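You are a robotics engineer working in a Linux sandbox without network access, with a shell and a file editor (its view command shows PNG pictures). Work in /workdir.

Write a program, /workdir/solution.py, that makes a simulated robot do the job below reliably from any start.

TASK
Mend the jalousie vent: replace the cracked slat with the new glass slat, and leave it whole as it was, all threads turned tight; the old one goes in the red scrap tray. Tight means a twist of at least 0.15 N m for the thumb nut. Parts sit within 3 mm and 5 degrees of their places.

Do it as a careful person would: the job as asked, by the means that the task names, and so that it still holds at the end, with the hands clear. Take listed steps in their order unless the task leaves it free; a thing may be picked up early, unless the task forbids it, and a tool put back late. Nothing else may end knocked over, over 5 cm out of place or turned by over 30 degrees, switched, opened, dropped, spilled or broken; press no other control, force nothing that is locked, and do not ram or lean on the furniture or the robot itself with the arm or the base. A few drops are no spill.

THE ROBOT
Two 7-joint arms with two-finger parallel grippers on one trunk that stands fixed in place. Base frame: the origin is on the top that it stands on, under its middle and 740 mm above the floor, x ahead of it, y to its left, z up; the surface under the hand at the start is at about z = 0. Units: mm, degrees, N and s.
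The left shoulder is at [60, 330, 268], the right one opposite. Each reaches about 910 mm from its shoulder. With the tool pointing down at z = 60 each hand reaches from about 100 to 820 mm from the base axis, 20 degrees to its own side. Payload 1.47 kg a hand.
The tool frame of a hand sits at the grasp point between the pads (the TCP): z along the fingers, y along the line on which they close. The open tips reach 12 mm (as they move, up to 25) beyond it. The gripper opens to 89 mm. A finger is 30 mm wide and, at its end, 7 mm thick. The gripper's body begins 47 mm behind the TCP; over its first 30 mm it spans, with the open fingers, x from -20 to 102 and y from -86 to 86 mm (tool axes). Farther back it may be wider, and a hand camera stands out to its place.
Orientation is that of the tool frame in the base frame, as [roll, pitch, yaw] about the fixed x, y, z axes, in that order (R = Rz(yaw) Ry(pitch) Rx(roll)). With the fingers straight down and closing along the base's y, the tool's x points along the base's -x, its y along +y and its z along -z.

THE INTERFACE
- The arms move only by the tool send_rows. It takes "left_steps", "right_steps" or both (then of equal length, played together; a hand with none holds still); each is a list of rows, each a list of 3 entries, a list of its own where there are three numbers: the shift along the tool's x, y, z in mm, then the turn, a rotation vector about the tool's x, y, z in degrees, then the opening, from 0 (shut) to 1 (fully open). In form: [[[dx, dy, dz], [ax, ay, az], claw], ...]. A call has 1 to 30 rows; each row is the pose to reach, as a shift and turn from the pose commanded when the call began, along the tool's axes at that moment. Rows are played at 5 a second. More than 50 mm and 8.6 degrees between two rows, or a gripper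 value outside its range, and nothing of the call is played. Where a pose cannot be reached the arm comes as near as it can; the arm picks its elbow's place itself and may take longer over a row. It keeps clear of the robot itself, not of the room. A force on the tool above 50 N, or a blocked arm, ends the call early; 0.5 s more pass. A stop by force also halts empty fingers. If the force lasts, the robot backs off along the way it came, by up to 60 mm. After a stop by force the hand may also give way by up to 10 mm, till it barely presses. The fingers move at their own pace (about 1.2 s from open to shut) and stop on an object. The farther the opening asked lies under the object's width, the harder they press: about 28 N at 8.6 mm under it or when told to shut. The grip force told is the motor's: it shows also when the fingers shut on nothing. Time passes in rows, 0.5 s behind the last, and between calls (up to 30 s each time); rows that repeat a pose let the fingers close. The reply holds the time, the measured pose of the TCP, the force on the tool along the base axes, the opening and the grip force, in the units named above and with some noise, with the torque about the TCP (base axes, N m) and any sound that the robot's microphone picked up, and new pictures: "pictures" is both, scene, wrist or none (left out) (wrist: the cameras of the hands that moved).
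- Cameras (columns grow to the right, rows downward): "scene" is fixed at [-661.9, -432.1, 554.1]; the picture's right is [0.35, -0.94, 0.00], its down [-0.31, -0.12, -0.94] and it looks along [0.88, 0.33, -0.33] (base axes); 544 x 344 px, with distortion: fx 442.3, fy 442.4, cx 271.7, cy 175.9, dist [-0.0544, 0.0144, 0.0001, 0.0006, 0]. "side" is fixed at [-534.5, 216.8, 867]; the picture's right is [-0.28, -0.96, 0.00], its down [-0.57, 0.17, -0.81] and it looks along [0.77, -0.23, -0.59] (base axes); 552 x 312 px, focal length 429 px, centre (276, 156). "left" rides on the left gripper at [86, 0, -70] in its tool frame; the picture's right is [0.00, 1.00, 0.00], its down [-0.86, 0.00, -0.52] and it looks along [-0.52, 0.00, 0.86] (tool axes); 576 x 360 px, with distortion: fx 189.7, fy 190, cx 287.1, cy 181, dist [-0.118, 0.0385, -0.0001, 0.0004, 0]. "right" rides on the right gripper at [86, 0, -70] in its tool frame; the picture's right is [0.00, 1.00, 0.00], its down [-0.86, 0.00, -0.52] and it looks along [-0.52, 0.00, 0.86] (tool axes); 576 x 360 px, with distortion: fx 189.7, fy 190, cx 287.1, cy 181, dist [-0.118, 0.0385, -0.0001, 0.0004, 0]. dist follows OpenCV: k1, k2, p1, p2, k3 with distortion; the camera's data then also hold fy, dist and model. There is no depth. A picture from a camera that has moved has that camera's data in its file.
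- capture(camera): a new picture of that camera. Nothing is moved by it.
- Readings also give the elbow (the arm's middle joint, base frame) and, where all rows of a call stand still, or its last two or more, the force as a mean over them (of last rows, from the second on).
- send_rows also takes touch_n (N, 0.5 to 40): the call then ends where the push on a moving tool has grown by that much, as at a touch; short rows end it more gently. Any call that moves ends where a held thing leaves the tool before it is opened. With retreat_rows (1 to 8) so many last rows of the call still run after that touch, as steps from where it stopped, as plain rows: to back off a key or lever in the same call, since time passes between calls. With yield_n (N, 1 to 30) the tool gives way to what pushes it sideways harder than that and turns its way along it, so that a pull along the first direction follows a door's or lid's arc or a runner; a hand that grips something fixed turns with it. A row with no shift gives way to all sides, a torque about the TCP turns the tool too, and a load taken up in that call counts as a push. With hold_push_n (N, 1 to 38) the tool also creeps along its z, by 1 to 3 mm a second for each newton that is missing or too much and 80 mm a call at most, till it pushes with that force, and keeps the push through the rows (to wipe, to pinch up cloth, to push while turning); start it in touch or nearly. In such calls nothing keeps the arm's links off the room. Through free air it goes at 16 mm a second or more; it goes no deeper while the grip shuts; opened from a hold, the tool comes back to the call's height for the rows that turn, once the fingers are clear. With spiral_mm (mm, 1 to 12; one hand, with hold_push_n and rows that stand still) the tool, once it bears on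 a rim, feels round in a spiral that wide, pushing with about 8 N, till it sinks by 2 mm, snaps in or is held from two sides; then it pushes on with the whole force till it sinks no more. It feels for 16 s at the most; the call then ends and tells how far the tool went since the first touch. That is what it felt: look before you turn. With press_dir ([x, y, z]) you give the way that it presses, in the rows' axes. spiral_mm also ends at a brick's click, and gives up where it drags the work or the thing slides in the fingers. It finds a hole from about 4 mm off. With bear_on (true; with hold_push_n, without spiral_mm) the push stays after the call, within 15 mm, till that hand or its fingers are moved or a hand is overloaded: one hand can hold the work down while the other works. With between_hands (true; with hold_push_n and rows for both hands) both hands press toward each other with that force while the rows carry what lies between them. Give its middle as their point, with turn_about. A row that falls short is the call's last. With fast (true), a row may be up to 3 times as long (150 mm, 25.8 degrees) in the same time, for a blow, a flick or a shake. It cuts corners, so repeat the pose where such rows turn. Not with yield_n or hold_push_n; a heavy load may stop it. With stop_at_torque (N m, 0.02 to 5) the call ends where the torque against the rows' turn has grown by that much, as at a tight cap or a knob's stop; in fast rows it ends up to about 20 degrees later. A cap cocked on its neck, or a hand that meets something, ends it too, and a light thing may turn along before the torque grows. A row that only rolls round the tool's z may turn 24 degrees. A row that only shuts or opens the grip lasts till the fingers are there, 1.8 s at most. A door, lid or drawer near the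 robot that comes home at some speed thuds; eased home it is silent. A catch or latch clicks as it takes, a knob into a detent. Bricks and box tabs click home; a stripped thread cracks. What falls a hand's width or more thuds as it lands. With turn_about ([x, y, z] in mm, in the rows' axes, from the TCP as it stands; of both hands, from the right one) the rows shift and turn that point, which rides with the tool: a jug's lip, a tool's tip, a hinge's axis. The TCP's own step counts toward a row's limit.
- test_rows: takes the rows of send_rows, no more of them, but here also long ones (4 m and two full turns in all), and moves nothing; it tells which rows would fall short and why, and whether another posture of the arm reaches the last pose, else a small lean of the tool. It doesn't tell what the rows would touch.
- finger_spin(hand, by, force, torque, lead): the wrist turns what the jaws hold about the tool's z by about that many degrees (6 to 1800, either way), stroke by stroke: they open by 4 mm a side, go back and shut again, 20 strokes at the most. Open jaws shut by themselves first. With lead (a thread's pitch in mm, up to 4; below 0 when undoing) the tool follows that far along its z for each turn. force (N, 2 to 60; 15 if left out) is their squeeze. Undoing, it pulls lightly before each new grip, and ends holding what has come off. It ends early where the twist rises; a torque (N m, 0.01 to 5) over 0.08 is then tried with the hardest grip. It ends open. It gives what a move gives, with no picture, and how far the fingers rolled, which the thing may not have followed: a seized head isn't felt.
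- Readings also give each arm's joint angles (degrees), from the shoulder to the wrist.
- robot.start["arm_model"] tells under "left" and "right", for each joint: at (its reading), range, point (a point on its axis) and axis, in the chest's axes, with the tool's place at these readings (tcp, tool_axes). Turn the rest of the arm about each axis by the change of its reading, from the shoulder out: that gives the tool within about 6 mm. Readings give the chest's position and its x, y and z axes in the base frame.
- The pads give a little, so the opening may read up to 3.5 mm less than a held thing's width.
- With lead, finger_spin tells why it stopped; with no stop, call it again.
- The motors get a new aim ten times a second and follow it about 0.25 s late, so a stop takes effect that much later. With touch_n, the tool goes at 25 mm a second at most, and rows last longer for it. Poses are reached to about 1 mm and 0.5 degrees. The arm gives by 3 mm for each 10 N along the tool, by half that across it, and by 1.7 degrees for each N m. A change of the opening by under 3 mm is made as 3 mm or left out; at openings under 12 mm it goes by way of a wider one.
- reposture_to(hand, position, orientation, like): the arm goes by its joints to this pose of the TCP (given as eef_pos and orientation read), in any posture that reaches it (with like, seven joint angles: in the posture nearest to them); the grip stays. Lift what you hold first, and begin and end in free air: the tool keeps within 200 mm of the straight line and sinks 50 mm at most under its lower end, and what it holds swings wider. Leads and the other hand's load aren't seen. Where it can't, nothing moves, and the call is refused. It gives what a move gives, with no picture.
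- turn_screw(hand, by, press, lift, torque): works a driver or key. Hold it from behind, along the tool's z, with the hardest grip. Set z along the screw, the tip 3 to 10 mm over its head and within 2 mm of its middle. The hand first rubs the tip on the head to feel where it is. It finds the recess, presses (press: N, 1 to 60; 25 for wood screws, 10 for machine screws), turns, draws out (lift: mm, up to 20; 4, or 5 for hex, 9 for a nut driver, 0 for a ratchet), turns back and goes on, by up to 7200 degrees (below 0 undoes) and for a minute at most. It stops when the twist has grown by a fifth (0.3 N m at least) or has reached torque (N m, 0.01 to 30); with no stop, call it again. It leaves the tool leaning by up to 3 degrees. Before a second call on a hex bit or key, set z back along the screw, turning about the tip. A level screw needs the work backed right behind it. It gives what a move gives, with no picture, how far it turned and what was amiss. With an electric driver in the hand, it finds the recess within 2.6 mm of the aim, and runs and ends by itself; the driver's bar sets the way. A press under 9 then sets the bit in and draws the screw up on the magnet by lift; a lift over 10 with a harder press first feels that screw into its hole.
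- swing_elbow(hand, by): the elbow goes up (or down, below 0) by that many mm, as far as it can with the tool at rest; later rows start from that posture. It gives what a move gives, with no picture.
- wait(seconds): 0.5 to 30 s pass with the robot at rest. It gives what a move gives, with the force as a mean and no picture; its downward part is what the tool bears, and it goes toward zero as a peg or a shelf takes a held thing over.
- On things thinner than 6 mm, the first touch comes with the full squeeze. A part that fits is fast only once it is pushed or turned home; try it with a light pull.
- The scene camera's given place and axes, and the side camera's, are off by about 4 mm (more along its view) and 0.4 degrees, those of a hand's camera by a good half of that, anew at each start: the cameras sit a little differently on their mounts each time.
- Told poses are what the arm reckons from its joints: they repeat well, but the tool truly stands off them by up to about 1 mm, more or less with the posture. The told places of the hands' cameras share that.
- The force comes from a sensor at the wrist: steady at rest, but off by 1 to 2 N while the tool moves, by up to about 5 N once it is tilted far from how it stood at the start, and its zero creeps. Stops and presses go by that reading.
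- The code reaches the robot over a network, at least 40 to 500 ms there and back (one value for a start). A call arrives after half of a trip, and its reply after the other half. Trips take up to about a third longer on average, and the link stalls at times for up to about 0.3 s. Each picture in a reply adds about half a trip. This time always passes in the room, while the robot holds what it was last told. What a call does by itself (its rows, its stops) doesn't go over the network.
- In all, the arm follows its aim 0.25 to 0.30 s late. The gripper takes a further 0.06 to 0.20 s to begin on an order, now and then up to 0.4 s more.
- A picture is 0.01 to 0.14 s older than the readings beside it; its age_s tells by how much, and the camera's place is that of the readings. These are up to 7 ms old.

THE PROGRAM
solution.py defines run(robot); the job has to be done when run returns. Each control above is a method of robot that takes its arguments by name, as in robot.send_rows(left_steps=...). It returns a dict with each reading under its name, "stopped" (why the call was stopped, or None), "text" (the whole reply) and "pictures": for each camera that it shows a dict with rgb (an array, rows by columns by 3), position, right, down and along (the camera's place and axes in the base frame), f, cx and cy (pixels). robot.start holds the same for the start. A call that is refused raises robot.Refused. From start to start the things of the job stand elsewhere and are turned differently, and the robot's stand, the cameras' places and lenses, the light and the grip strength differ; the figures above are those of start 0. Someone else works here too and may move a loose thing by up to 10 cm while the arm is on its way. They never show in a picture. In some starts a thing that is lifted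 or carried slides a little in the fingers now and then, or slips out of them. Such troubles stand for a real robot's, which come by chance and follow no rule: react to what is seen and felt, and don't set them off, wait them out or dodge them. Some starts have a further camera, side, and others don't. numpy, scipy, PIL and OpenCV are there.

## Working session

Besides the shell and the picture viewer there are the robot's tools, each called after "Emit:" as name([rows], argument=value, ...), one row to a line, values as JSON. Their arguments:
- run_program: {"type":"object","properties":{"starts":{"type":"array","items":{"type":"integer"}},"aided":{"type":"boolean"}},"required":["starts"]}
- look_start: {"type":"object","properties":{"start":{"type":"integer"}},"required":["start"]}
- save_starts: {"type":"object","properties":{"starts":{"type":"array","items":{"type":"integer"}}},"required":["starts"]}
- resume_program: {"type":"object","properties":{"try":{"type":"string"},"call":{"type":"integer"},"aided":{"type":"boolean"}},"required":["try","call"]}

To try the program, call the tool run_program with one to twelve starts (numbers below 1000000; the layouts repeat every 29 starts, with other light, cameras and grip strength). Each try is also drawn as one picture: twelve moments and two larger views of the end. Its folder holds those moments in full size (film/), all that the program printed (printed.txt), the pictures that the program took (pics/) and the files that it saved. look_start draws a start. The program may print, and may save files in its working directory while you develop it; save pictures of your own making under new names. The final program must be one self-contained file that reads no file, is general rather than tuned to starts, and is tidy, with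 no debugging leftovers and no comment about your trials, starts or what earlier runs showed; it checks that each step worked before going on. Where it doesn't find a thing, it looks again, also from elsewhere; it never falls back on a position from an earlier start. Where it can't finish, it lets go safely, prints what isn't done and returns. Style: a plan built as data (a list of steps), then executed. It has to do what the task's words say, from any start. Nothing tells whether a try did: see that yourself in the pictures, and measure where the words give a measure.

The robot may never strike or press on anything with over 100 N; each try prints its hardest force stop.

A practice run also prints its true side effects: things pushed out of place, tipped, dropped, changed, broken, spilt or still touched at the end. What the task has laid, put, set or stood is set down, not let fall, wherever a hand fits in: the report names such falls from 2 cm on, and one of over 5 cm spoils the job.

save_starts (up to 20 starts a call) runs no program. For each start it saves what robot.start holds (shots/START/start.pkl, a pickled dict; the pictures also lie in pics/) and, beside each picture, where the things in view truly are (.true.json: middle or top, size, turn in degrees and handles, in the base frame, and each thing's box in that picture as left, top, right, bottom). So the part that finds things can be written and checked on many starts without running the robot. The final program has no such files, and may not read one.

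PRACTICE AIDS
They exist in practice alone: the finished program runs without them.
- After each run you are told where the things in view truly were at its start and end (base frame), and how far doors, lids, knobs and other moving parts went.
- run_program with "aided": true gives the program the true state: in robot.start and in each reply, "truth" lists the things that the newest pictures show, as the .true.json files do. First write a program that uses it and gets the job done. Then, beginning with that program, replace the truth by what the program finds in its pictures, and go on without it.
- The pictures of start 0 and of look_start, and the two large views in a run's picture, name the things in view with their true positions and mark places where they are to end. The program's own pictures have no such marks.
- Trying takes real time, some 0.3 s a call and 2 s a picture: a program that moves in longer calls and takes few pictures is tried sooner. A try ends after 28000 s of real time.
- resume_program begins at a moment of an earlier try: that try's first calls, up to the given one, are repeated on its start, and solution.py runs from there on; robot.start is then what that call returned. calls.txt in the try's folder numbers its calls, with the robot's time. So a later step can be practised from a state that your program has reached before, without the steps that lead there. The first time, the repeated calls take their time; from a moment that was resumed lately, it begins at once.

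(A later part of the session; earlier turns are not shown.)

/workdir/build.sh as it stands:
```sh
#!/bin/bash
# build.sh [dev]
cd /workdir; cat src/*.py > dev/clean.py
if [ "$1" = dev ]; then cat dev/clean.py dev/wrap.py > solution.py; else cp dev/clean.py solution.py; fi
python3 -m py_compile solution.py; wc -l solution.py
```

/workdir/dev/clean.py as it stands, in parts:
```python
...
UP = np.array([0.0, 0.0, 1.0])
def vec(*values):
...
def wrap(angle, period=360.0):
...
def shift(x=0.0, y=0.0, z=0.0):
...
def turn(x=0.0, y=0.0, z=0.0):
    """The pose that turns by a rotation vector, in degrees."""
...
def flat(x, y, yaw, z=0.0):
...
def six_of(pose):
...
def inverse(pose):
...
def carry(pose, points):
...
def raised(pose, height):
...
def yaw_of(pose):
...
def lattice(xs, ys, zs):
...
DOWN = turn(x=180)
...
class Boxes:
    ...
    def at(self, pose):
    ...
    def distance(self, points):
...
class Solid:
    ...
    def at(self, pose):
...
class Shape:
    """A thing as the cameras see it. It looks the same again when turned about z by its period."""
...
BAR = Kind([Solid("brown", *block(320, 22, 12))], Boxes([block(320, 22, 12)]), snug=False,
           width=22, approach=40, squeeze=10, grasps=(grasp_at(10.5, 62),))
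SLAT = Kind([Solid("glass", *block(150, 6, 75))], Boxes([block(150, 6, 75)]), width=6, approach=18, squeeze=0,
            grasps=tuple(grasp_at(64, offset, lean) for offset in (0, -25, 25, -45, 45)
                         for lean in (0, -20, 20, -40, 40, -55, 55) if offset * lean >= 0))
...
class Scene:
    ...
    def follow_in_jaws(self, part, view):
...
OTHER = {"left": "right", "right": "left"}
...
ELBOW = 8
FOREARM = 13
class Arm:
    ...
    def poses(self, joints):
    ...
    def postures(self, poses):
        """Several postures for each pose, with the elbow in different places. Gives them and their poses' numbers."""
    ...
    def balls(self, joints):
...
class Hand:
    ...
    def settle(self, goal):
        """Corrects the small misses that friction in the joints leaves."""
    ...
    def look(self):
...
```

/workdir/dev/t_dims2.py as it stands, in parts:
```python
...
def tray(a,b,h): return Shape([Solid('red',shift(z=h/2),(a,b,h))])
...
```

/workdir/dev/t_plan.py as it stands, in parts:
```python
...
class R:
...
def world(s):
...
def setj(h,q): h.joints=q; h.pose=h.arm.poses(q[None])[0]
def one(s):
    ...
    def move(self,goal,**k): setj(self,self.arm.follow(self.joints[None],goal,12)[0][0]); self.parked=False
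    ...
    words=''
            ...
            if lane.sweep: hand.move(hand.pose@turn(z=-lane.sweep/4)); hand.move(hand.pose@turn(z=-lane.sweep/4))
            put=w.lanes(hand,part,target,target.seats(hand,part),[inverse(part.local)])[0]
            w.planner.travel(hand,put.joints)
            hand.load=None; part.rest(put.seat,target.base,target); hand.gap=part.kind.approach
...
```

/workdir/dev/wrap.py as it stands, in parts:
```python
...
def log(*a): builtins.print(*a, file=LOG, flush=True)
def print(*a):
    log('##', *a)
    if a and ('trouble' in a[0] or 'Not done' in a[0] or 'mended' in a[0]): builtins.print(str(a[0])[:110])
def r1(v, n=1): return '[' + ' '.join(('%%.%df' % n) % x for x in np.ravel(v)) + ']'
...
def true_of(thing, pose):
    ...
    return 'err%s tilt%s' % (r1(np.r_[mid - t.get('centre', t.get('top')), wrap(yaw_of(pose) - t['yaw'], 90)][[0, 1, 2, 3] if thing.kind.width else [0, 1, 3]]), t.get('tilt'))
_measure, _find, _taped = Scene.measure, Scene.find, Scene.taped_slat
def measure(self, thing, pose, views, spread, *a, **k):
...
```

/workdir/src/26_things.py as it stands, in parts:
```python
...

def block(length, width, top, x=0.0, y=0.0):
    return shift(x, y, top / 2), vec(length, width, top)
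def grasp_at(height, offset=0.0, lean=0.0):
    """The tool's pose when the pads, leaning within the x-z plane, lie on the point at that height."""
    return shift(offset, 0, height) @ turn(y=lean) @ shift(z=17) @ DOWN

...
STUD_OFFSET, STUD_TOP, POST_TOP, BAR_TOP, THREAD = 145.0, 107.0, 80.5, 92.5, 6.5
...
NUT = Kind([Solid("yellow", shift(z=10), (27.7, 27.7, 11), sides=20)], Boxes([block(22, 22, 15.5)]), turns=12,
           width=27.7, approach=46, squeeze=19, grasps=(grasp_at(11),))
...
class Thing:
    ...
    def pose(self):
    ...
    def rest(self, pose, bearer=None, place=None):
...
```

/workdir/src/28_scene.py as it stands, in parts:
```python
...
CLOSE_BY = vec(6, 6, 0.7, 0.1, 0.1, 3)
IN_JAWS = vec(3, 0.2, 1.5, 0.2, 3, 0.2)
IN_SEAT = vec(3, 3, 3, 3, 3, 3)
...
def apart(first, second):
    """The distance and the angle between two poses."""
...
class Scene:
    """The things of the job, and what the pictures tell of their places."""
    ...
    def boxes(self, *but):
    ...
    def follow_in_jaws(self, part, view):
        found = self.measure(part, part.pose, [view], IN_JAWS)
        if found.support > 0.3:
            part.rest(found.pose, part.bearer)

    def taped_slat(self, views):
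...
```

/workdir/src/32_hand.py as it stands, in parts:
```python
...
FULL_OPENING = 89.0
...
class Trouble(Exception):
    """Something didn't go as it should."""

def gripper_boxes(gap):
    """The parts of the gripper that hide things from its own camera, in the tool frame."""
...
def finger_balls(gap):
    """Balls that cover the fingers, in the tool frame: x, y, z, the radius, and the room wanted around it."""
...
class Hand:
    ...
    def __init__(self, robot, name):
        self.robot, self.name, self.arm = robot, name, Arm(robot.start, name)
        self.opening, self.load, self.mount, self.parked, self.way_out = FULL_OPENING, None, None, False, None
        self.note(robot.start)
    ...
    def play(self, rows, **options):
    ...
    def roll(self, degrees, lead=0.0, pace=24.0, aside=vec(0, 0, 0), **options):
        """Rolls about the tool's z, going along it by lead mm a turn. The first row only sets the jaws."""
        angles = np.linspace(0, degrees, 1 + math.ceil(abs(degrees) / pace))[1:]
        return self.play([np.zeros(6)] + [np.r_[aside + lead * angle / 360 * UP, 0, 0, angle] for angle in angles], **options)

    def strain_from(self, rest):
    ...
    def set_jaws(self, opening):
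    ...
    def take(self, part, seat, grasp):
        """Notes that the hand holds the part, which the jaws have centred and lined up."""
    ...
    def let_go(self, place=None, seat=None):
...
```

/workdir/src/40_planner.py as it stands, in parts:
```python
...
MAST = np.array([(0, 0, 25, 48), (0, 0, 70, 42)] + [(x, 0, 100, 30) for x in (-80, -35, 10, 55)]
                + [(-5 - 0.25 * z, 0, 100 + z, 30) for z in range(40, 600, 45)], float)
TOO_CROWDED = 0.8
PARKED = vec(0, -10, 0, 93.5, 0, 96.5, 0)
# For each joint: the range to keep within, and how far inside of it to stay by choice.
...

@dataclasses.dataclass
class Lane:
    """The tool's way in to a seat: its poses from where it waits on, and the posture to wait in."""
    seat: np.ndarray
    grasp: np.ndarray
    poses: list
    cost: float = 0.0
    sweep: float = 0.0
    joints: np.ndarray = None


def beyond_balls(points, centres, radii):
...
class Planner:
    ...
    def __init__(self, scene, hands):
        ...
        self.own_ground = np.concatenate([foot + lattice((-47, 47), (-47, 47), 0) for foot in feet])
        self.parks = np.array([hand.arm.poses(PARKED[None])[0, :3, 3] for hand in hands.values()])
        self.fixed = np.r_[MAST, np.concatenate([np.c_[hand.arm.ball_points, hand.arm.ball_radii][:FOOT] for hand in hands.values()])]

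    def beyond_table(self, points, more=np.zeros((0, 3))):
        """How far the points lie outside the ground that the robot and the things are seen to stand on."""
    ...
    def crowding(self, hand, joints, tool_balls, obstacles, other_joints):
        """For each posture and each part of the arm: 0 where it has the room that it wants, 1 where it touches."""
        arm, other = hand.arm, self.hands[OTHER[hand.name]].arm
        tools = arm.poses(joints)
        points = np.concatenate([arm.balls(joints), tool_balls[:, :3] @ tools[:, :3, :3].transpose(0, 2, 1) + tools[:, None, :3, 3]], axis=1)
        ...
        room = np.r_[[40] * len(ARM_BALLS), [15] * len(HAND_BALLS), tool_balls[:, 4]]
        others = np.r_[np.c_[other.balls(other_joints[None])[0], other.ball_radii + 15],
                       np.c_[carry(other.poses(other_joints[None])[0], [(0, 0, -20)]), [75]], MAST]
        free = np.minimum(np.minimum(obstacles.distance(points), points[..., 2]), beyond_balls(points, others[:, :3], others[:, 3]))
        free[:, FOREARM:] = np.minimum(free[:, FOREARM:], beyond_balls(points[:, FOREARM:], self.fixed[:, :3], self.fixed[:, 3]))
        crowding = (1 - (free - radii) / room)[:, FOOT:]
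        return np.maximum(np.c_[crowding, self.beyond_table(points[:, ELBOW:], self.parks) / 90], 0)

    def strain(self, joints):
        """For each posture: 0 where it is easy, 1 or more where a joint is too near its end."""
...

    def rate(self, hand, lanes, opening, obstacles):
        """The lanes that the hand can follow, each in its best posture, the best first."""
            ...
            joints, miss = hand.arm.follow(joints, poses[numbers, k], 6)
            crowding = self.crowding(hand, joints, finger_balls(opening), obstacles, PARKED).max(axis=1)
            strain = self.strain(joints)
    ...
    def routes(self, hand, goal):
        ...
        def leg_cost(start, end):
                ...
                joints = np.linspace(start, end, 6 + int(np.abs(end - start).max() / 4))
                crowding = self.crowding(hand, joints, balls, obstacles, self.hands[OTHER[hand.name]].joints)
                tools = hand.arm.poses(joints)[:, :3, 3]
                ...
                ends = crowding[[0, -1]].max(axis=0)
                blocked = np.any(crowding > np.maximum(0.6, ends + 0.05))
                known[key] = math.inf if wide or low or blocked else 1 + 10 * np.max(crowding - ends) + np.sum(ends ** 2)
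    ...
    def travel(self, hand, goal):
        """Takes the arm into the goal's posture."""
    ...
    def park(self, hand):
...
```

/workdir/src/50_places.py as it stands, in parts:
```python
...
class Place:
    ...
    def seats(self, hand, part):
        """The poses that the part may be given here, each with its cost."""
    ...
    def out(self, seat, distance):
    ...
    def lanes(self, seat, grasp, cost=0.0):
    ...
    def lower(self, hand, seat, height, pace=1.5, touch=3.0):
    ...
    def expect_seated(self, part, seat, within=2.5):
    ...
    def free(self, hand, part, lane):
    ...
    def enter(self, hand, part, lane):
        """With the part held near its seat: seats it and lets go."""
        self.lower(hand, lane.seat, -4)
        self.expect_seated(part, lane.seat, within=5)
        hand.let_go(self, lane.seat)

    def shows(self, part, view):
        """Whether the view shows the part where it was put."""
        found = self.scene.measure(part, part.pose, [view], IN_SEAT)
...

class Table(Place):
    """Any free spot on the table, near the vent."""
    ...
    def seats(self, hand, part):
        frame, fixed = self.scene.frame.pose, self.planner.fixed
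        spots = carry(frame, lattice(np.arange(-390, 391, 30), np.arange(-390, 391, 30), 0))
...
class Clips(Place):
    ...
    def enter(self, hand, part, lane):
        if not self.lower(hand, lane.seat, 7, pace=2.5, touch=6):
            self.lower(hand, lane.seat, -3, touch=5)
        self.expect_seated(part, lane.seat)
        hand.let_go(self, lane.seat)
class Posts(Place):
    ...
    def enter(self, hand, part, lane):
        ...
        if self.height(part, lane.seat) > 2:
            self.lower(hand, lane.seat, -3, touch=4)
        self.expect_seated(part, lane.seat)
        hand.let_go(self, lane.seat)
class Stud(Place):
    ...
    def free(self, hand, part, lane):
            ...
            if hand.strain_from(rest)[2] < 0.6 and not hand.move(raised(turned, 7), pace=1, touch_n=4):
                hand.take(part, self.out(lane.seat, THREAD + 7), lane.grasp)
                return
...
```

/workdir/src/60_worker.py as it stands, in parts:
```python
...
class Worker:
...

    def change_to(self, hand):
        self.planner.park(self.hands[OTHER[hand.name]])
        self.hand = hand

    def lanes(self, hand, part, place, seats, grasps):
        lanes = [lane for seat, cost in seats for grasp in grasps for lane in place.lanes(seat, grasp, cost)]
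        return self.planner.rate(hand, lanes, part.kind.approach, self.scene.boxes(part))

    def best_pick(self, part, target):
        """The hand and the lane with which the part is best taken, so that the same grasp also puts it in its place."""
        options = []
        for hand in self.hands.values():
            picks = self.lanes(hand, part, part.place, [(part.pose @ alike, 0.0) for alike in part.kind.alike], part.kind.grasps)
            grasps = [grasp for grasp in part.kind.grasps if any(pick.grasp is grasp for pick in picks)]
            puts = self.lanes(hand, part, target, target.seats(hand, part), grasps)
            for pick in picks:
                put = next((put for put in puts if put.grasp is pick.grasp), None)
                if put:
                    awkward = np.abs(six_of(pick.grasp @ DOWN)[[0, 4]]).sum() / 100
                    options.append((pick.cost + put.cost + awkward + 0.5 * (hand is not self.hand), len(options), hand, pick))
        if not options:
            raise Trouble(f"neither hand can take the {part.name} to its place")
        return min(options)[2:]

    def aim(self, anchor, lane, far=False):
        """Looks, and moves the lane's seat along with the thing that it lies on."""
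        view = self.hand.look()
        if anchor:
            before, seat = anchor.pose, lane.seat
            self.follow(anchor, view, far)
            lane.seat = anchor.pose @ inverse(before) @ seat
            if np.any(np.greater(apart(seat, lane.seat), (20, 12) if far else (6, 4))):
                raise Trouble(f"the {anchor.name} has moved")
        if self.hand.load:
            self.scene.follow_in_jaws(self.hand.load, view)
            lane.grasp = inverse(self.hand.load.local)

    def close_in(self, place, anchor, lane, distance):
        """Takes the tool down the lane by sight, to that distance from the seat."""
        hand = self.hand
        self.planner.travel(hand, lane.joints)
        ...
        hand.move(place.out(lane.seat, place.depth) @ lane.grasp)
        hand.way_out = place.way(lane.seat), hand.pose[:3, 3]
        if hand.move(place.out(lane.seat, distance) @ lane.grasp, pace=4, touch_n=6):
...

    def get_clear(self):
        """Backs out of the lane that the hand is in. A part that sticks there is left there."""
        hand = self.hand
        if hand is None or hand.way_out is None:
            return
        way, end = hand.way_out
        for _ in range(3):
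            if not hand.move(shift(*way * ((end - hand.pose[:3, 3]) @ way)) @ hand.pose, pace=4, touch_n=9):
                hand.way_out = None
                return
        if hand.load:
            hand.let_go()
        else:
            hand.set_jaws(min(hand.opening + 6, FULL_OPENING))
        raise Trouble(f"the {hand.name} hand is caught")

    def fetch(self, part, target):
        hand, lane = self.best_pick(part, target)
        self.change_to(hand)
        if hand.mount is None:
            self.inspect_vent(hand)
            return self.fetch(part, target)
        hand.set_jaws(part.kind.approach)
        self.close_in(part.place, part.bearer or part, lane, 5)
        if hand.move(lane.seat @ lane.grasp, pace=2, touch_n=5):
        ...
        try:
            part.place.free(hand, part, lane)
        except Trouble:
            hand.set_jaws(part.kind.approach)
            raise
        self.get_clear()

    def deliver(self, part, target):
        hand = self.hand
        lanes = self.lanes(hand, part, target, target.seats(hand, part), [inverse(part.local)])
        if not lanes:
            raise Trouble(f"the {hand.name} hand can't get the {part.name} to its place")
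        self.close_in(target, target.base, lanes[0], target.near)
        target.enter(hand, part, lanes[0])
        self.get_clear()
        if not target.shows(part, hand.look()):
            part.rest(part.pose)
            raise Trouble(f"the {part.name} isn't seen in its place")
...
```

```bash
cd /workdir; python3 - <<'E'
p='/workdir/src/32_hand.py'; s=open(p).read()
s=s.replace('''        angles = np.linspace(0, degrees, 1 + math.ceil(abs(degrees) / pace))[1:]
        return self.play([np.zeros(6)] + [np.r_[aside + lead * angle / 360 * UP, 0, 0, angle] for angle in angles], **options)
''','''        step = np.r_[aside + lead * degrees / 360 * UP, 0, 0, degrees]
        count = math.ceil(max(abs(degrees) / pace, np.linalg.norm(step[:3]) / 0.5, 1))
        return self.play([step * k / count for k in range(count + 1)], **options)
''')
s=s.replace("self.opening, self.load, self.mount, self.parked, self.way_out = FULL_OPENING, None, None, False, None","self.opening, self.load, self.mount, self.parked, self.exit = FULL_OPENING, None, None, False, None")
s=s.replace('''def gripper_boxes(gap):''','''@dataclasses.dataclass
class Exit:
    """How a hand gets out from among the things: the way, how far along it, its jaws if empty, and its force when free."""
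    way: np.ndarray
    end: np.ndarray
    opening: float
    force: np.ndarray


def gripper_boxes(gap):''')
open(p,'w').write(s)

p='/workdir/src/60_worker.py'; s=open(p).read()
a=s.index("    def get_clear(self):"); b=s.index("    def fetch(self")
s=s[:a]+'''    def get_clear(self):
        """Backs out of the lane that the hand is in. A part that sticks there is left there."""
        hand = self.hand
        if hand is None or hand.exit is None:
            return
        way = hand.exit.way
        if not hand.load:
            hand.set_jaws(max(hand.opening, hand.exit.opening))
        for _ in range(4):
            start = hand.pose
            if not hand.move(shift(*way * ((hand.exit.end - start[:3, 3]) @ way)) @ start, pace=4, touch_n=7):
                hand.exit = None
                return
            if (hand.exit.force - hand.force) @ way > 6 or apart(start, hand.pose)[0] < 2:
                break
        hand.move(start, pace=2, touch_n=9)
        if hand.load:
            hand.let_go()
        raise Trouble(f"the {hand.name} hand is caught")

'''+s[b:]
s=s.replace('''        try:
            part.place.free(hand, part, lane)
        except Trouble:
            hand.set_jaws(part.kind.approach)
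            raise
''','''        part.place.free(hand, part, lane)
''')
s=s.replace("def close_in(self, place, anchor, lane, distance):","def close_in(self, part, place, anchor, lane, distance):")
s=s.replace("hand.way_out = place.way(lane.seat), hand.pose[:3, 3]","hand.exit = Exit(place.way(lane.seat), hand.pose[:3, 3], part.kind.approach, hand.force)")
s=s.replace("self.close_in(part.place, part.bearer","self.close_in(part, part.place, part.bearer").replace("self.close_in(target, target.base","self.close_in(part, target, target.base")
open(p,'w').write(s)

p='/workdir/src/50_places.py'; s=open(p).read()
s=s.replace("hand.take(part, self.out(lane.seat, THREAD + 7), lane.grasp)","hand.take(part, self.out(self.base.pose @ self.seat, THREAD + 7), lane.grasp)")
s=s.replace('''            self.lower(hand, lane.seat, -3, touch=4)
        self.expect_seated(part, lane.seat)''','''            self.lower(hand, lane.seat, -3, touch=4)
        self.expect_seated(part, lane.seat, within=7)''')
s=s.replace('''            self.lower(hand, lane.seat, -3, touch=5)
        self.expect_seated(part, lane.seat)''','''            self.lower(hand, lane.seat, -3, touch=5)
        self.expect_seated(part, lane.seat, within=4)''')
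open(p,'w').write(s)

p='/workdir/src/28_scene.py'; s=open(p).read()
s=s.replace('''        found = self.measure(part, part.pose, [view], IN_JAWS)
        if found.support > 0.3:
            part.rest(found.pose, part.bearer)
''','''        """Measures how a held part has slid along the pads and turned between them."""
        pads = part.bearer.pose @ shift(z=PAD)
        grip = inverse(pads) @ part.pose
        found = fit(Shape([solid.at(grip) for solid in part.kind.solids]), pads, [view], IN_JAWS, (8, 4, 3, 2))
        if found.support > 0.3:
            part.rest(found.pose @ grip, part.bearer)
''')
s=s.replace("IN_JAWS = vec(3, 0.2, 1.5, 0.2, 3, 0.2)","IN_JAWS = vec(3, 0.2, 1, 0.2, 4, 0.2)")
open(p,'w').write(s)

p='/workdir/src/26_things.py'; s=open(p).read()
s=s.replace("shift(z=17) @ DOWN","shift(z=PAD) @ DOWN").replace('''def block(length''','''PAD = 17.0


def block(length''')
open(p,'w').write(s)

p='/workdir/src/40_planner.py'; s=open(p).read()
s=s.replace("obstacles.distance(points), points[..., 2])","obstacles.distance(points), points[..., 2] + 3)")
open(p,'w').write(s)

p='/workdir/dev/wrap.py'; s=open(p).read()
s=s.replace("Scene.measure, Scene.find,","""_jaws = Scene.follow_in_jaws
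def jaws(self, part, view):
    global fit
    before, got, real = part.pose, [], fit
    fit = lambda *a, **k: got.append(real(*a, **k)) or got[-1]
    try: _jaws(self, part, view)
    finally: fit = real
    f = got[-1]
    log('   jaws@%s %s d%s s%.2f n%d %s own tilt%.1f' % (PICS[-1]['tag'], part.name, r1(six_of(inverse(before) @ part.pose)), f.support, f.agreeing, true_of(part, part.pose), np.degrees(np.arccos(min(1, part.pose[2, 2])))))
    PICS[-1]['jaws'] = dict(name=part.name, before=before, after=part.pose, tool=part.bearer.pose, camera=view.pose)
Scene.follow_in_jaws = jaws
Scene.measure, Scene.find,""")
s=s.replace("    if a and ('trouble' in a[0] or 'Not done' in a[0] or 'mended' in a[0]): builtins.print(str(a[0])[:110])","    if a and ('trouble' in a[0] or 'Not done' in a[0]) and a[0] != STATE.get('said'): STATE['said'] = a[0]; builtins.print(str(a[0])[:90])")
open(p,'w').write(s)
E
./build.sh dev; cat > dev/t_dbg.py <<'E'
from t_plan import *
for s in (10,15,20):
    w=world(s); h=w.hands['right']; print(s,h.joints,w.hands['left'].joints)
    for hh in w.hands.values():
        for k in range(8): setj(hh,hh.arm.follow(hh.joints[None],raised(hh.pose,max(380-hh.pose[2,3],0)/(8-k)),8)[0][0])
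    setj(w.hands['left'],PARKED)
    J=np.linspace(h.joints,PARKED,9); c=w.planner.crowding(h,J,finger_balls(89),w.scene.boxes(),PARKED)
    print('  ',h.joints,(c.max(1)*100),c.argmax(1),h.arm.poses(J)[:,2,3])
w=world(11); part=w.scene['first nut']
for h in w.hands.values():
    print(h.name,len(w.lanes(h,part,part.place,[(part.pose@a,0.) for a in NUT.alike],NUT.grasps)),len(w.places['table'].seats(h,part)),part.pose[:3,3])
    P=np.array([part.pose@a@NUT.grasps[0] for a in NUT.alike]); J,n=h.arm.postures(P); c=w.planner.crowding(h,J,finger_balls(46),w.scene.boxes(part),PARKED); st=w.planner.strain(J)
    for i in np.argsort(np.maximum(c.max(1),st))[:4]: print('   ',J[i],'c%.2f'%c[i].max(),c[i].argmax(),'s%.2f'%st[i])
E
cd dev; python3 t_dbg.py
```

```text
1460 solution.py
10 [ 106.  -42.  -80.  100.  -41.   89. -150.] [  40.  -14.  -14.  120.   -4.   74. -153.]
   [ 111.  -37.  -79.   86.  -37.  100. -153.] [181. 184. 172. 153. 130. 104.  78.  77.  84.] [41 41 41 40 40 40 40 72 72] [380. 429. 467. 492. 503. 501. 487. 464. 435.]
15 [ 105.  -40.  -81.  101.  -40.   87. -150.] [  36.  -18.  -13.  124.   -4.   74. -155.]
   [ 110.  -36.  -80.   86.  -36.   99. -154.] [178. 179. 168. 149. 127. 102.  77.  77.  84.] [41 41 41 40 40 40 40 72 72] [380. 427. 464. 488. 499. 497. 484. 462. 435.]
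20 [-57. -26.  22. 116.  10.  88. 143.] [  49.   -4.    6.   97.    0.   86. -124.]
   [-57. -26.  22. 115.  10.  90. 143.] [171. 141. 120. 116.  97.  63.  28.  34.  37.] [64 64 54 54 54 54 40 40 40] [380. 391. 400. 408. 415. 422. 427. 431. 435.]
left 0 240 [178. 268.  92.]
    [  28.  -89.    0. -175.    0.   84.   57.] c2.39 40 s9.29
    [  28.  -89.    0. -175.    0.   84.   87.] c2.39 40 s9.29
    [  28.  -89.    0. -175.    0.   84.   27.] c2.38 40 s9.29
    [  28.  -89.    0. -175.    0.   84.  117.] c2.39 40 s9.29
right 0 240 [178. 268.  92.]
    [ 46.  41.  43.  88. -30.  63.   8.] c0.79 14 s0.00
    [ 52.  38.  35.  89. -24.  61.   4.] c0.79 14 s0.00
    [ 64.  34.  19.  90. -13.  58.  -3.] c0.88 12 s0.00
    [ 46.  41.  43.  88. -30.  63. 128.] c0.91 21 s0.04
```

```bash
cd /workdir; python3 - <<'E'
p='/workdir/src/40_planner.py'; s=open(p).read()
s=s.replace("self.parks = np.array([hand.arm.poses(PARKED[None])[0, :3, 3] for hand in hands.values()])","self.parks = np.concatenate([hand.arm.balls(PARKED[None])[0, FOREARM:] for hand in hands.values()])")
s=s.replace('''        return np.maximum(np.c_[crowding, self.beyond_table(points[:, ELBOW:], self.parks) / 90], 0)
''','''        return np.maximum(np.c_[crowding, self.beyond_table(points[:, ELBOW:], self.parks).max(axis=1) / 90], 0)
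''')
s=s.replace("blocked = np.any(crowding > np.maximum(0.6, ends + 0.05))","blocked = np.any(crowding > np.maximum(0.6, ends + np.r_[np.full(len(ends) - 1, 0.05), 0.3]))")
s=s.replace("PARKED = vec(0, -10, 0, 93.5, 0, 96.5, 0)","PARKED = vec(-40, -13, 39, 93.5, 8.4, 96.5, 0)")
open(p,'w').write(s)
E
./build.sh dev; cat > dev/t_dbg.py <<'E'
from t_plan import *
w=world(0)
for h in w.hands.values():
    q=h.arm.follow(vec(-45,-12,45,93.5,0,96.5,0)[None],flat(470,330*h.arm.side,0,430)@DOWN,12)[0]; print(np.array2string(q,precision=1),h.arm.balls(q)[0,[5,6,9,10]])
def why(w,h,part,lanes):
    P=np.array([l.poses[k] for l in lanes for k in (0,2)]); J,n=h.arm.postures(P)
    if not len(J): print('    no IK'); return
    c=w.planner.crowding(h,J,finger_balls(18),w.scene.boxes(part),PARKED); st=w.planner.strain(J); bad=np.maximum(c.max(1)/.8,st)
    best=np.full(len(P),99.); arg=np.zeros(len(P),int)
    for i in np.argsort(-bad): best[n[i]]=bad[i]; arg[n[i]]=i
    lb=best.reshape(-1,2).max(1); seen=set()
    for k in np.argsort(lb):
        g=six_of(lanes[k].grasp@DOWN); key=round(g[4])
        if key in seen or lb[k]>90 or key<0: continue
        seen.add(key); e=2*k+best[2*k:2*k+2].argmax(); i=arg[e]
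        print('    a%d x%d b%d'%(g[4],g[0],np.degrees(np.arccos(lanes[k].seat[2,2]))),'hover' if e%2==0 else 'seat',J[i],'c%.2f'%c[i].max(),c[i].argmax()+5,'s%.2f'%st[i])
for s in (4,13):
    w=world(s); part=w.scene['cracked slat']; T=w.places['scrap tray']
    for h in w.hands.values():
        print(s,h.name,'pick'); why(w,h,part,[l for a in SLAT.alike for g in SLAT.grasps for l in part.place.lanes(part.pose@a,g)])
        if h.name=='left': print(' put'); why(w,h,part,[l for seat,c in T.seats(h,part) for g in SLAT.grasps for l in T.lanes(seat,g)])
E
cd dev; python3 t_dbg.py
```

```text
1460 solution.py
[[-46.  -13.4  38.3  94.1   8.3  96.4  -7.5]] [[117. 274. 268.]
 [100. 268. 338.]
 [ 54. 288. 550.]
 [ 52. 371. 575.]]
[[-46.  -13.3  38.3  94.1   8.2  96.4  -7.5]] [[ 117. -274.  268.]
 [ 100. -268.  338.]
 [  54. -288.  550.]
 [  52. -371.  575.]]
4 left pick
    a54 x58 b30 hover [ 16.  79.  -7.  21.  65.  97. 111.] c1.47 10 s1.44
 put
    a0 x25 b45 hover [ 29.  56. -24.  74.   3.  12. 115.] c0.00 5 s0.00
    a20 x30 b64 hover [ 40.  65. -33.  62. -56.  32.   6.] c0.00 5 s0.00
    a40 x10 b58 seat [ 40.  86. -46.  39. -26.  50. -12.] c0.62 40 s0.74
    a54 x58 b45 hover [-33.  83.  69.  62.  -5.  32.  50.] c1.01 43 s0.27
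4 right pick
    a20 x30 b30 hover [  9.  58.  -8.  43.  34. 104. 108.] c0.75 43 s0.56
    a40 x35 b30 hover [ 19.  50. -30.  68.  63.  99.  93.] c1.25 43 s0.00
    a54 x38 b30 seat [ 26.  49. -36.  94.  80.  94.  73.] c1.57 34 s0.00
13 left pick
    a54 x13 b30 seat [-3. 65. 34. 67. 22. 85. 93.] c3.21 28 s0.00
 put
    a0 x0 b35 hover [ 35.  61. -37.  62.  33.  32.  94.] c0.00 5 s0.00
    a20 x5 b35 hover [ 4. 53. 10. 69. 17. 22. 80.] c0.00 5 s0.00
    a40 x10 b52 seat [ 37.  74. -28.  53. -47.  47. -10.] c0.24 40 s0.16
    a54 x58 b45 hover [-31.  84.  68.  51.  -1.  49.  42.] c1.66 17 s0.30
13 right pick
    a0 x-45 b30 hover [ 26.  40. -13.  73.  28.  93. -54.] c0.00 5 s0.00
    a20 x50 b30 hover [ 48.  35. -45.  95.  57.  85. 108.] c0.08 43 s0.00
    a40 x55 b30 seat [ 50.  29. -40. 121.  82.  67.  85.] c0.21 34 s0.00
    a54 x58 b30 hover [ 54.  26. -52. 122.  92.  76.  82.] c0.21 43 s0.04
```

```bash
cd /workdir; python3 - <<'E'
p='/workdir/src/40_planner.py'; s=open(p).read()
s=s.replace("PARKED = vec(-40, -13, 39, 93.5, 8.4, 96.5, 0)","PARKED = vec(46, -13.4, -38.3, 94, -8.3, 96.4, 7.5)")
s=s.replace('''        arm, other = hand.arm, self.hands[OTHER[hand.name]].arm
''','''        arm, other, other_fingers = hand.arm, self.other(hand).arm, finger_balls(self.other(hand).gap)
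''')
s=s.replace('''        others = np.r_[np.c_[other.balls(other_joints[None])[0], other.ball_radii + 15],
                       np.c_[carry(other.poses(other_joints[None])[0], [(0, 0, -20)]), [75]], MAST]''','''        others = np.r_[np.c_[other.balls(other_joints[None])[0], other.ball_radii + 8], MAST,
                       np.c_[carry(other.poses(other_joints[None])[0], other_fingers[:, :3]), other_fingers[:, 3] + 12]]''')
s=s.replace("self.hands[OTHER[hand.name]].joints","self.other(hand).joints")
s=s.replace('''    def beyond_table(''','''    def other(self, hand):
        return self.hands[OTHER[hand.name]]

    def beyond_table(''')
s=s.replace("def rate(self, hand, lanes, opening, obstacles):","def rate(self, hand, lanes, opening, obstacles, other_joints=PARKED):").replace("obstacles, PARKED).max(axis=1)","obstacles, other_joints).max(axis=1)")
open(p,'w').write(s)

p='/workdir/src/50_places.py'; s=open(p).read()
a=s.index("        frame, fixed = self.scene.frame.pose"); b=s.index("    def shows(self, part, view):\n        return self.scene.follow")
s=s[:a]+'''        frame, tray, fixed = self.scene.frame.pose, self.scene.tray, self.planner.fixed
        spots = carry(frame, lattice(np.arange(-480, 481, 30), np.arange(-480, 481, 30), 0))
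        spots = spots[np.abs(np.linalg.norm(spots - hand.arm.shoulder * (1, 1, 0), axis=1) - 440) < 220]
        yaws = yaw_of(frame) + np.arange(0, 360, 30 if part.kind is BAR else 90)
        outlines = np.array([carry(turn(z=yaw), part.kind.skin[part.kind.skin[:, 2] == 0]) for yaw in yaws])
        points = spots[:, None, None] + outlines
        room = np.min([self.scene.boxes(part).distance(points), tray.kind.body.at(tray.pose).distance(points) - 60,
                       beyond_balls(points, fixed[:, :3], fixed[:, 3]) - 20], axis=(0, -1))
        beyond = self.planner.beyond_table(spots[:, None, None] + 0.7 * outlines).max(axis=-1)
        far = np.linalg.norm(spots - part.pose[:3, 3], axis=1)[:, None]
        costs = np.maximum(70 - room, 0) / 40 + np.maximum(beyond + 40, 0) / 40 + far / 400
        costs[(room < 20) | (beyond > 0)] = math.inf
        best = np.column_stack(np.unravel_index(np.argsort(costs, axis=None)[:300], costs.shape))
        return [(flat(*spots[i, :2], yaws[k]), costs[i, k]) for i, k in best if costs[i, k] < math.inf]

'''+s[b:]
s=s.replace('''        self.lower(hand, lane.seat, -4)
        self.expect_seated(part, lane.seat, within=5)
''','''        if not self.lower(hand, lane.seat, -8):
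            raise Trouble(f"nothing bears the {part.name}")
        self.expect_seated(part, lane.seat, within=7)
''')
s=s.replace('''class Table(Place):''','''class Midair(Place):
    """Where one hand holds a slat out for the other."""
    depth = 50.0

    def seats(self, hand, part):
        poses = [flat(x, y, yaw, z) for x in (280, 360, 440) for y in (-100, 0, 100) for z in (40, 90, 150, 220)
                 for yaw in (-120, -90, -60, 60, 90, 120)]
        room = self.scene.boxes(part).distance(np.array([carry(pose, part.kind.skin) for pose in poses])).min(axis=1)
        return [(pose, pose[2, 3] / 200 + abs(pose[1, 3]) / 400) for pose, free in zip(poses, room) if free > 35]


class Table(Place):''')
open(p,'w').write(s)

p='/workdir/src/60_worker.py'; s=open(p).read()
a=s.index("    def change_to(self"); b=s.index("    def aim(self")
s=s[:a]+'''    def change_to(self, hand):
        self.planner.park(self.planner.other(hand))
        self.hand = hand

    def lanes(self, hand, part, place, seats, grasps, **options):
        lanes = [lane for seat, cost in seats for grasp in grasps for lane in place.lanes(seat, grasp, cost)]
        return self.planner.rate(hand, lanes, part.kind.approach, self.scene.boxes(part), **options)

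    def puts(self, hand, part, target, grasps):
        """For each of the grasps that serves, the best lane into the target."""
        lanes = self.lanes(hand, part, target, target.seats(hand, part), grasps)
        return {id(lane.grasp): lane for lane in reversed(lanes)}

    def best_pick(self, part, target):
        """The hand and the lane to take the part with: if it can be, with a grasp that also puts it in its place."""
        options = []
        for hand in self.hands.values():
            picks = self.lanes(hand, part, part.place, [(part.pose @ alike, 0.0) for alike in part.kind.alike], part.kind.grasps)
            puts = self.puts(hand, part, target, {id(pick.grasp): pick.grasp for pick in picks}.values())
            for pick in picks:
                offset, lean = np.abs(six_of(pick.grasp @ DOWN)[[0, 4]])
                onward = puts[id(pick.grasp)].cost + (offset + lean) / 100 if id(pick.grasp) in puts else 20 - offset / 20
                options.append((pick.cost + onward + 0.5 * (hand is not self.hand), len(options), hand, pick))
        if not options:
            raise Trouble(f"neither hand can take the {part.name}")
        return min(options)[2:]

    def best_meeting(self, part, target):
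        """The lanes of the hand that holds the part out, and of the one that takes it on to the target."""
        giver, taker, midair = self.hand, self.planner.other(self.hand), Midair(self.scene)
        puts, options = self.puts(taker, part, target, part.kind.grasps), []
        grasp = inverse(part.local)
        shows = [Lane(seat, grasp, [seat @ grasp @ shift(z=back) for back in (0, -midair.depth)], cost)
                 for seat, cost in midair.seats(giver, part)]
        for show in self.planner.rate(giver, shows, part.kind.approach, self.scene.boxes(part))[:40 * bool(puts)]:
            takes = self.lanes(taker, part, midair, [(show.seat @ alike, 0.0) for alike in part.kind.alike],
                               [put.grasp for put in puts.values()], other_joints=show.joints)
            options += [(show.cost + take.cost + puts[id(take.grasp)].cost, len(options) + k, show, take) for k, take in enumerate(takes)]
        if not options:
            raise Trouble(f"neither hand can get the {part.name} to its place")
        return min(options)[2:]

'''+s[b:]
s=s.replace('''        lanes = self.lanes(hand, part, target, target.seats(hand, part), [inverse(part.local)])
        if not lanes:
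            raise Trouble(f"the {hand.name} hand can't get the {part.name} to its place")
''','''        lanes = self.lanes(hand, part, target, target.seats(hand, part), [inverse(part.local)])
        if not lanes:
            if part.kind is SLAT:
                self.hand_over(part, target)
            elif target is not self.places["table"]:
                self.deliver(part, self.places["table"])
            raise Trouble(f"the {hand.name} hand can't get the {part.name} to its place")
''')
s=s.replace('''    def deliver(self, part, target):''','''    def hand_over(self, part, target):
        giver, taker = self.hand, self.planner.other(self.hand)
        show, take = self.best_meeting(part, target)
        self.planner.travel(giver, show.joints)
        self.scene.follow_in_jaws(part, giver.look())
        take.seat = part.pose @ inverse(show.seat) @ take.seat
        taker.set_jaws(part.kind.approach)
        try:
            self.planner.travel(taker, take.joints)
            taker.settle(take.seat @ shift(z=Midair.depth) @ take.grasp)
            if taker.move(take.seat @ take.grasp, pace=3, touch_n=5):
                raise Trouble(f"the {taker.name} hand doesn't get round the {part.name}")
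            taker.settle(take.seat @ take.grasp)
            taker.set_jaws(part.kind.squeeze)
            if abs(taker.gap - part.kind.width) > 3.5:
                raise Trouble(f"the {taker.name} hand has missed the {part.name}")
            giver.let_go()
            taker.take(part, take.seat, take.grasp)
            self.hand = taker
        finally:
            empty = self.planner.other(self.hand)
            empty.set_jaws(part.kind.approach)
            empty.move(empty.pose @ shift(z=-Midair.depth), pace=5)
            self.planner.park(empty)

    def deliver(self, part, target):''')
open(p,'w').write(s)

p='/workdir/dev/t_plan.py'; s=open(p).read()
s=s.replace('''            put=w.lanes(hand,part,target,target.seats(hand,part),[inverse(part.local)])[0]
''','''            if not w.lanes(hand,part,target,target.seats(hand,part),[inverse(part.local)]):
                show,take=w.best_meeting(part,target); w.planner.travel(hand,show.joints); t=w.planner.other(hand); t.gap=18; w.planner.travel(t,take.joints)
                for k in (30,15,0): t.move(take.seat@shift(z=k)@take.grasp)
                hand.load=None; t.take(part,take.seat,take.grasp); t.gap=6; hand.gap=18; hand.move(hand.pose@shift(z=-50)); w.hand=t; w.planner.park(hand)
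                out.append('OVER %s %s %s %.1f %.1f'%(show.seat[:3,3],six_of(lane.grasp@DOWN)[[0,4]],six_of(take.grasp@DOWN)[[0,4]],show.cost,take.cost)); hand=t
            put=w.lanes(hand,part,target,target.seats(hand,part),[inverse(part.local)])[0]
''')
open(p,'w').write(s)
E
./build.sh dev; timeout 570 python3 dev/t_plan.py 4 13 10 11 15 17 20 8 2>&1 | tail
```

```text
1522 solution.py
 4 34s 31 R0.5/0.5 R0.5/0.7 R0.0/1.3 OVER [440. 100.  90.] [31. 20.] [51. 20.] 0.7 0.0 L1.2/0.6a20b52 R0.0/1.0a20 R0.0/0.0 R0.0/0.5 R0.0/0.5
13 27s 17 R0.5/0.5 R0.5/0.8 L0.0/0.9 FAIL lay the cracked slat in the scrap tray: there is no clear way for the right arm
10 29s 31 R0.5/0.5 R0.5/1.1 L0.0/1.2 R0.2/0.0a0b52 R0.0/0.0a20 L0.0/0.0 R0.0/0.5 R0.0/0.5
11 32s 29 R1.1/0.6s168 R0.5/0.6 R0.0/1.8 R0.0/0.0a20b52 L0.3/0.0a20 R0.0/0.0 R0.0/1.1s168 R0.0/0.5
15 31s 26 L0.5/0.5 L0.5/0.9 L0.0/1.4 L0.0/0.0a20b52 L0.1/0.0a20 L0.0/0.0 L0.0/0.5 L0.0/0.5
17 29s 33 L0.5/0.5 R0.5/0.7 R0.1/1.5 R0.2/0.1a0b52 R0.0/0.0a20 R0.0/0.1 L0.0/0.5 R0.0/0.5
20 26s 34 R0.5/0.5 L0.5/0.7 L0.0/1.3 R0.4/0.2a20b52 R0.0/0.2a40 L0.0/0.0 R0.0/0.5 L0.0/0.5
 8 24s 31 L0.5/0.8 L0.5/1.1 L0.0/3.9 R0.3/0.1a20b52 R0.0/0.0a40 L1.8/0.0 L0.0/0.5 L0.0/0.5
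```

```bash
cd /workdir && ls && wc -l src/*.py dev/*.py
```

```text
__pycache__
build.sh
dev
lay.py
lay2.py
pics
runs
shots
solution.py
src
start0
view
     9 src/00_head.py
    76 src/10_geometry.py
    53 src/20_views.py
    86 src/22_shapes.py
   113 src/24_fit.py
    70 src/26_things.py
   102 src/28_scene.py
    96 src/30_arm.py
   129 src/32_hand.py
   154 src/40_planner.py
   234 src/50_places.py
   317 src/60_worker.py
    22 dev/arm0.py
    31 dev/carve.py
  1439 dev/clean.py
    40 dev/colstat.py
    37 dev/dimfit.py
    23 dev/e1.py
    18 dev/e2.py
    30 dev/e3.py
    72 dev/e4.py
   105 dev/e5.py
    44 dev/kin_test.py
    47 dev/lib0.py
    46 dev/lib1.py
    14 dev/mont.py
    10 dev/t_arm.py
    12 dev/t_col.py
    21 dev/t_dbg.py
    17 dev/t_dims.py
    14 dev/t_dims2.py
    49 dev/t_plan.py
    19 dev/t_search.py
    28 dev/vis.py
    83 dev/wrap.py
  3660 total
```

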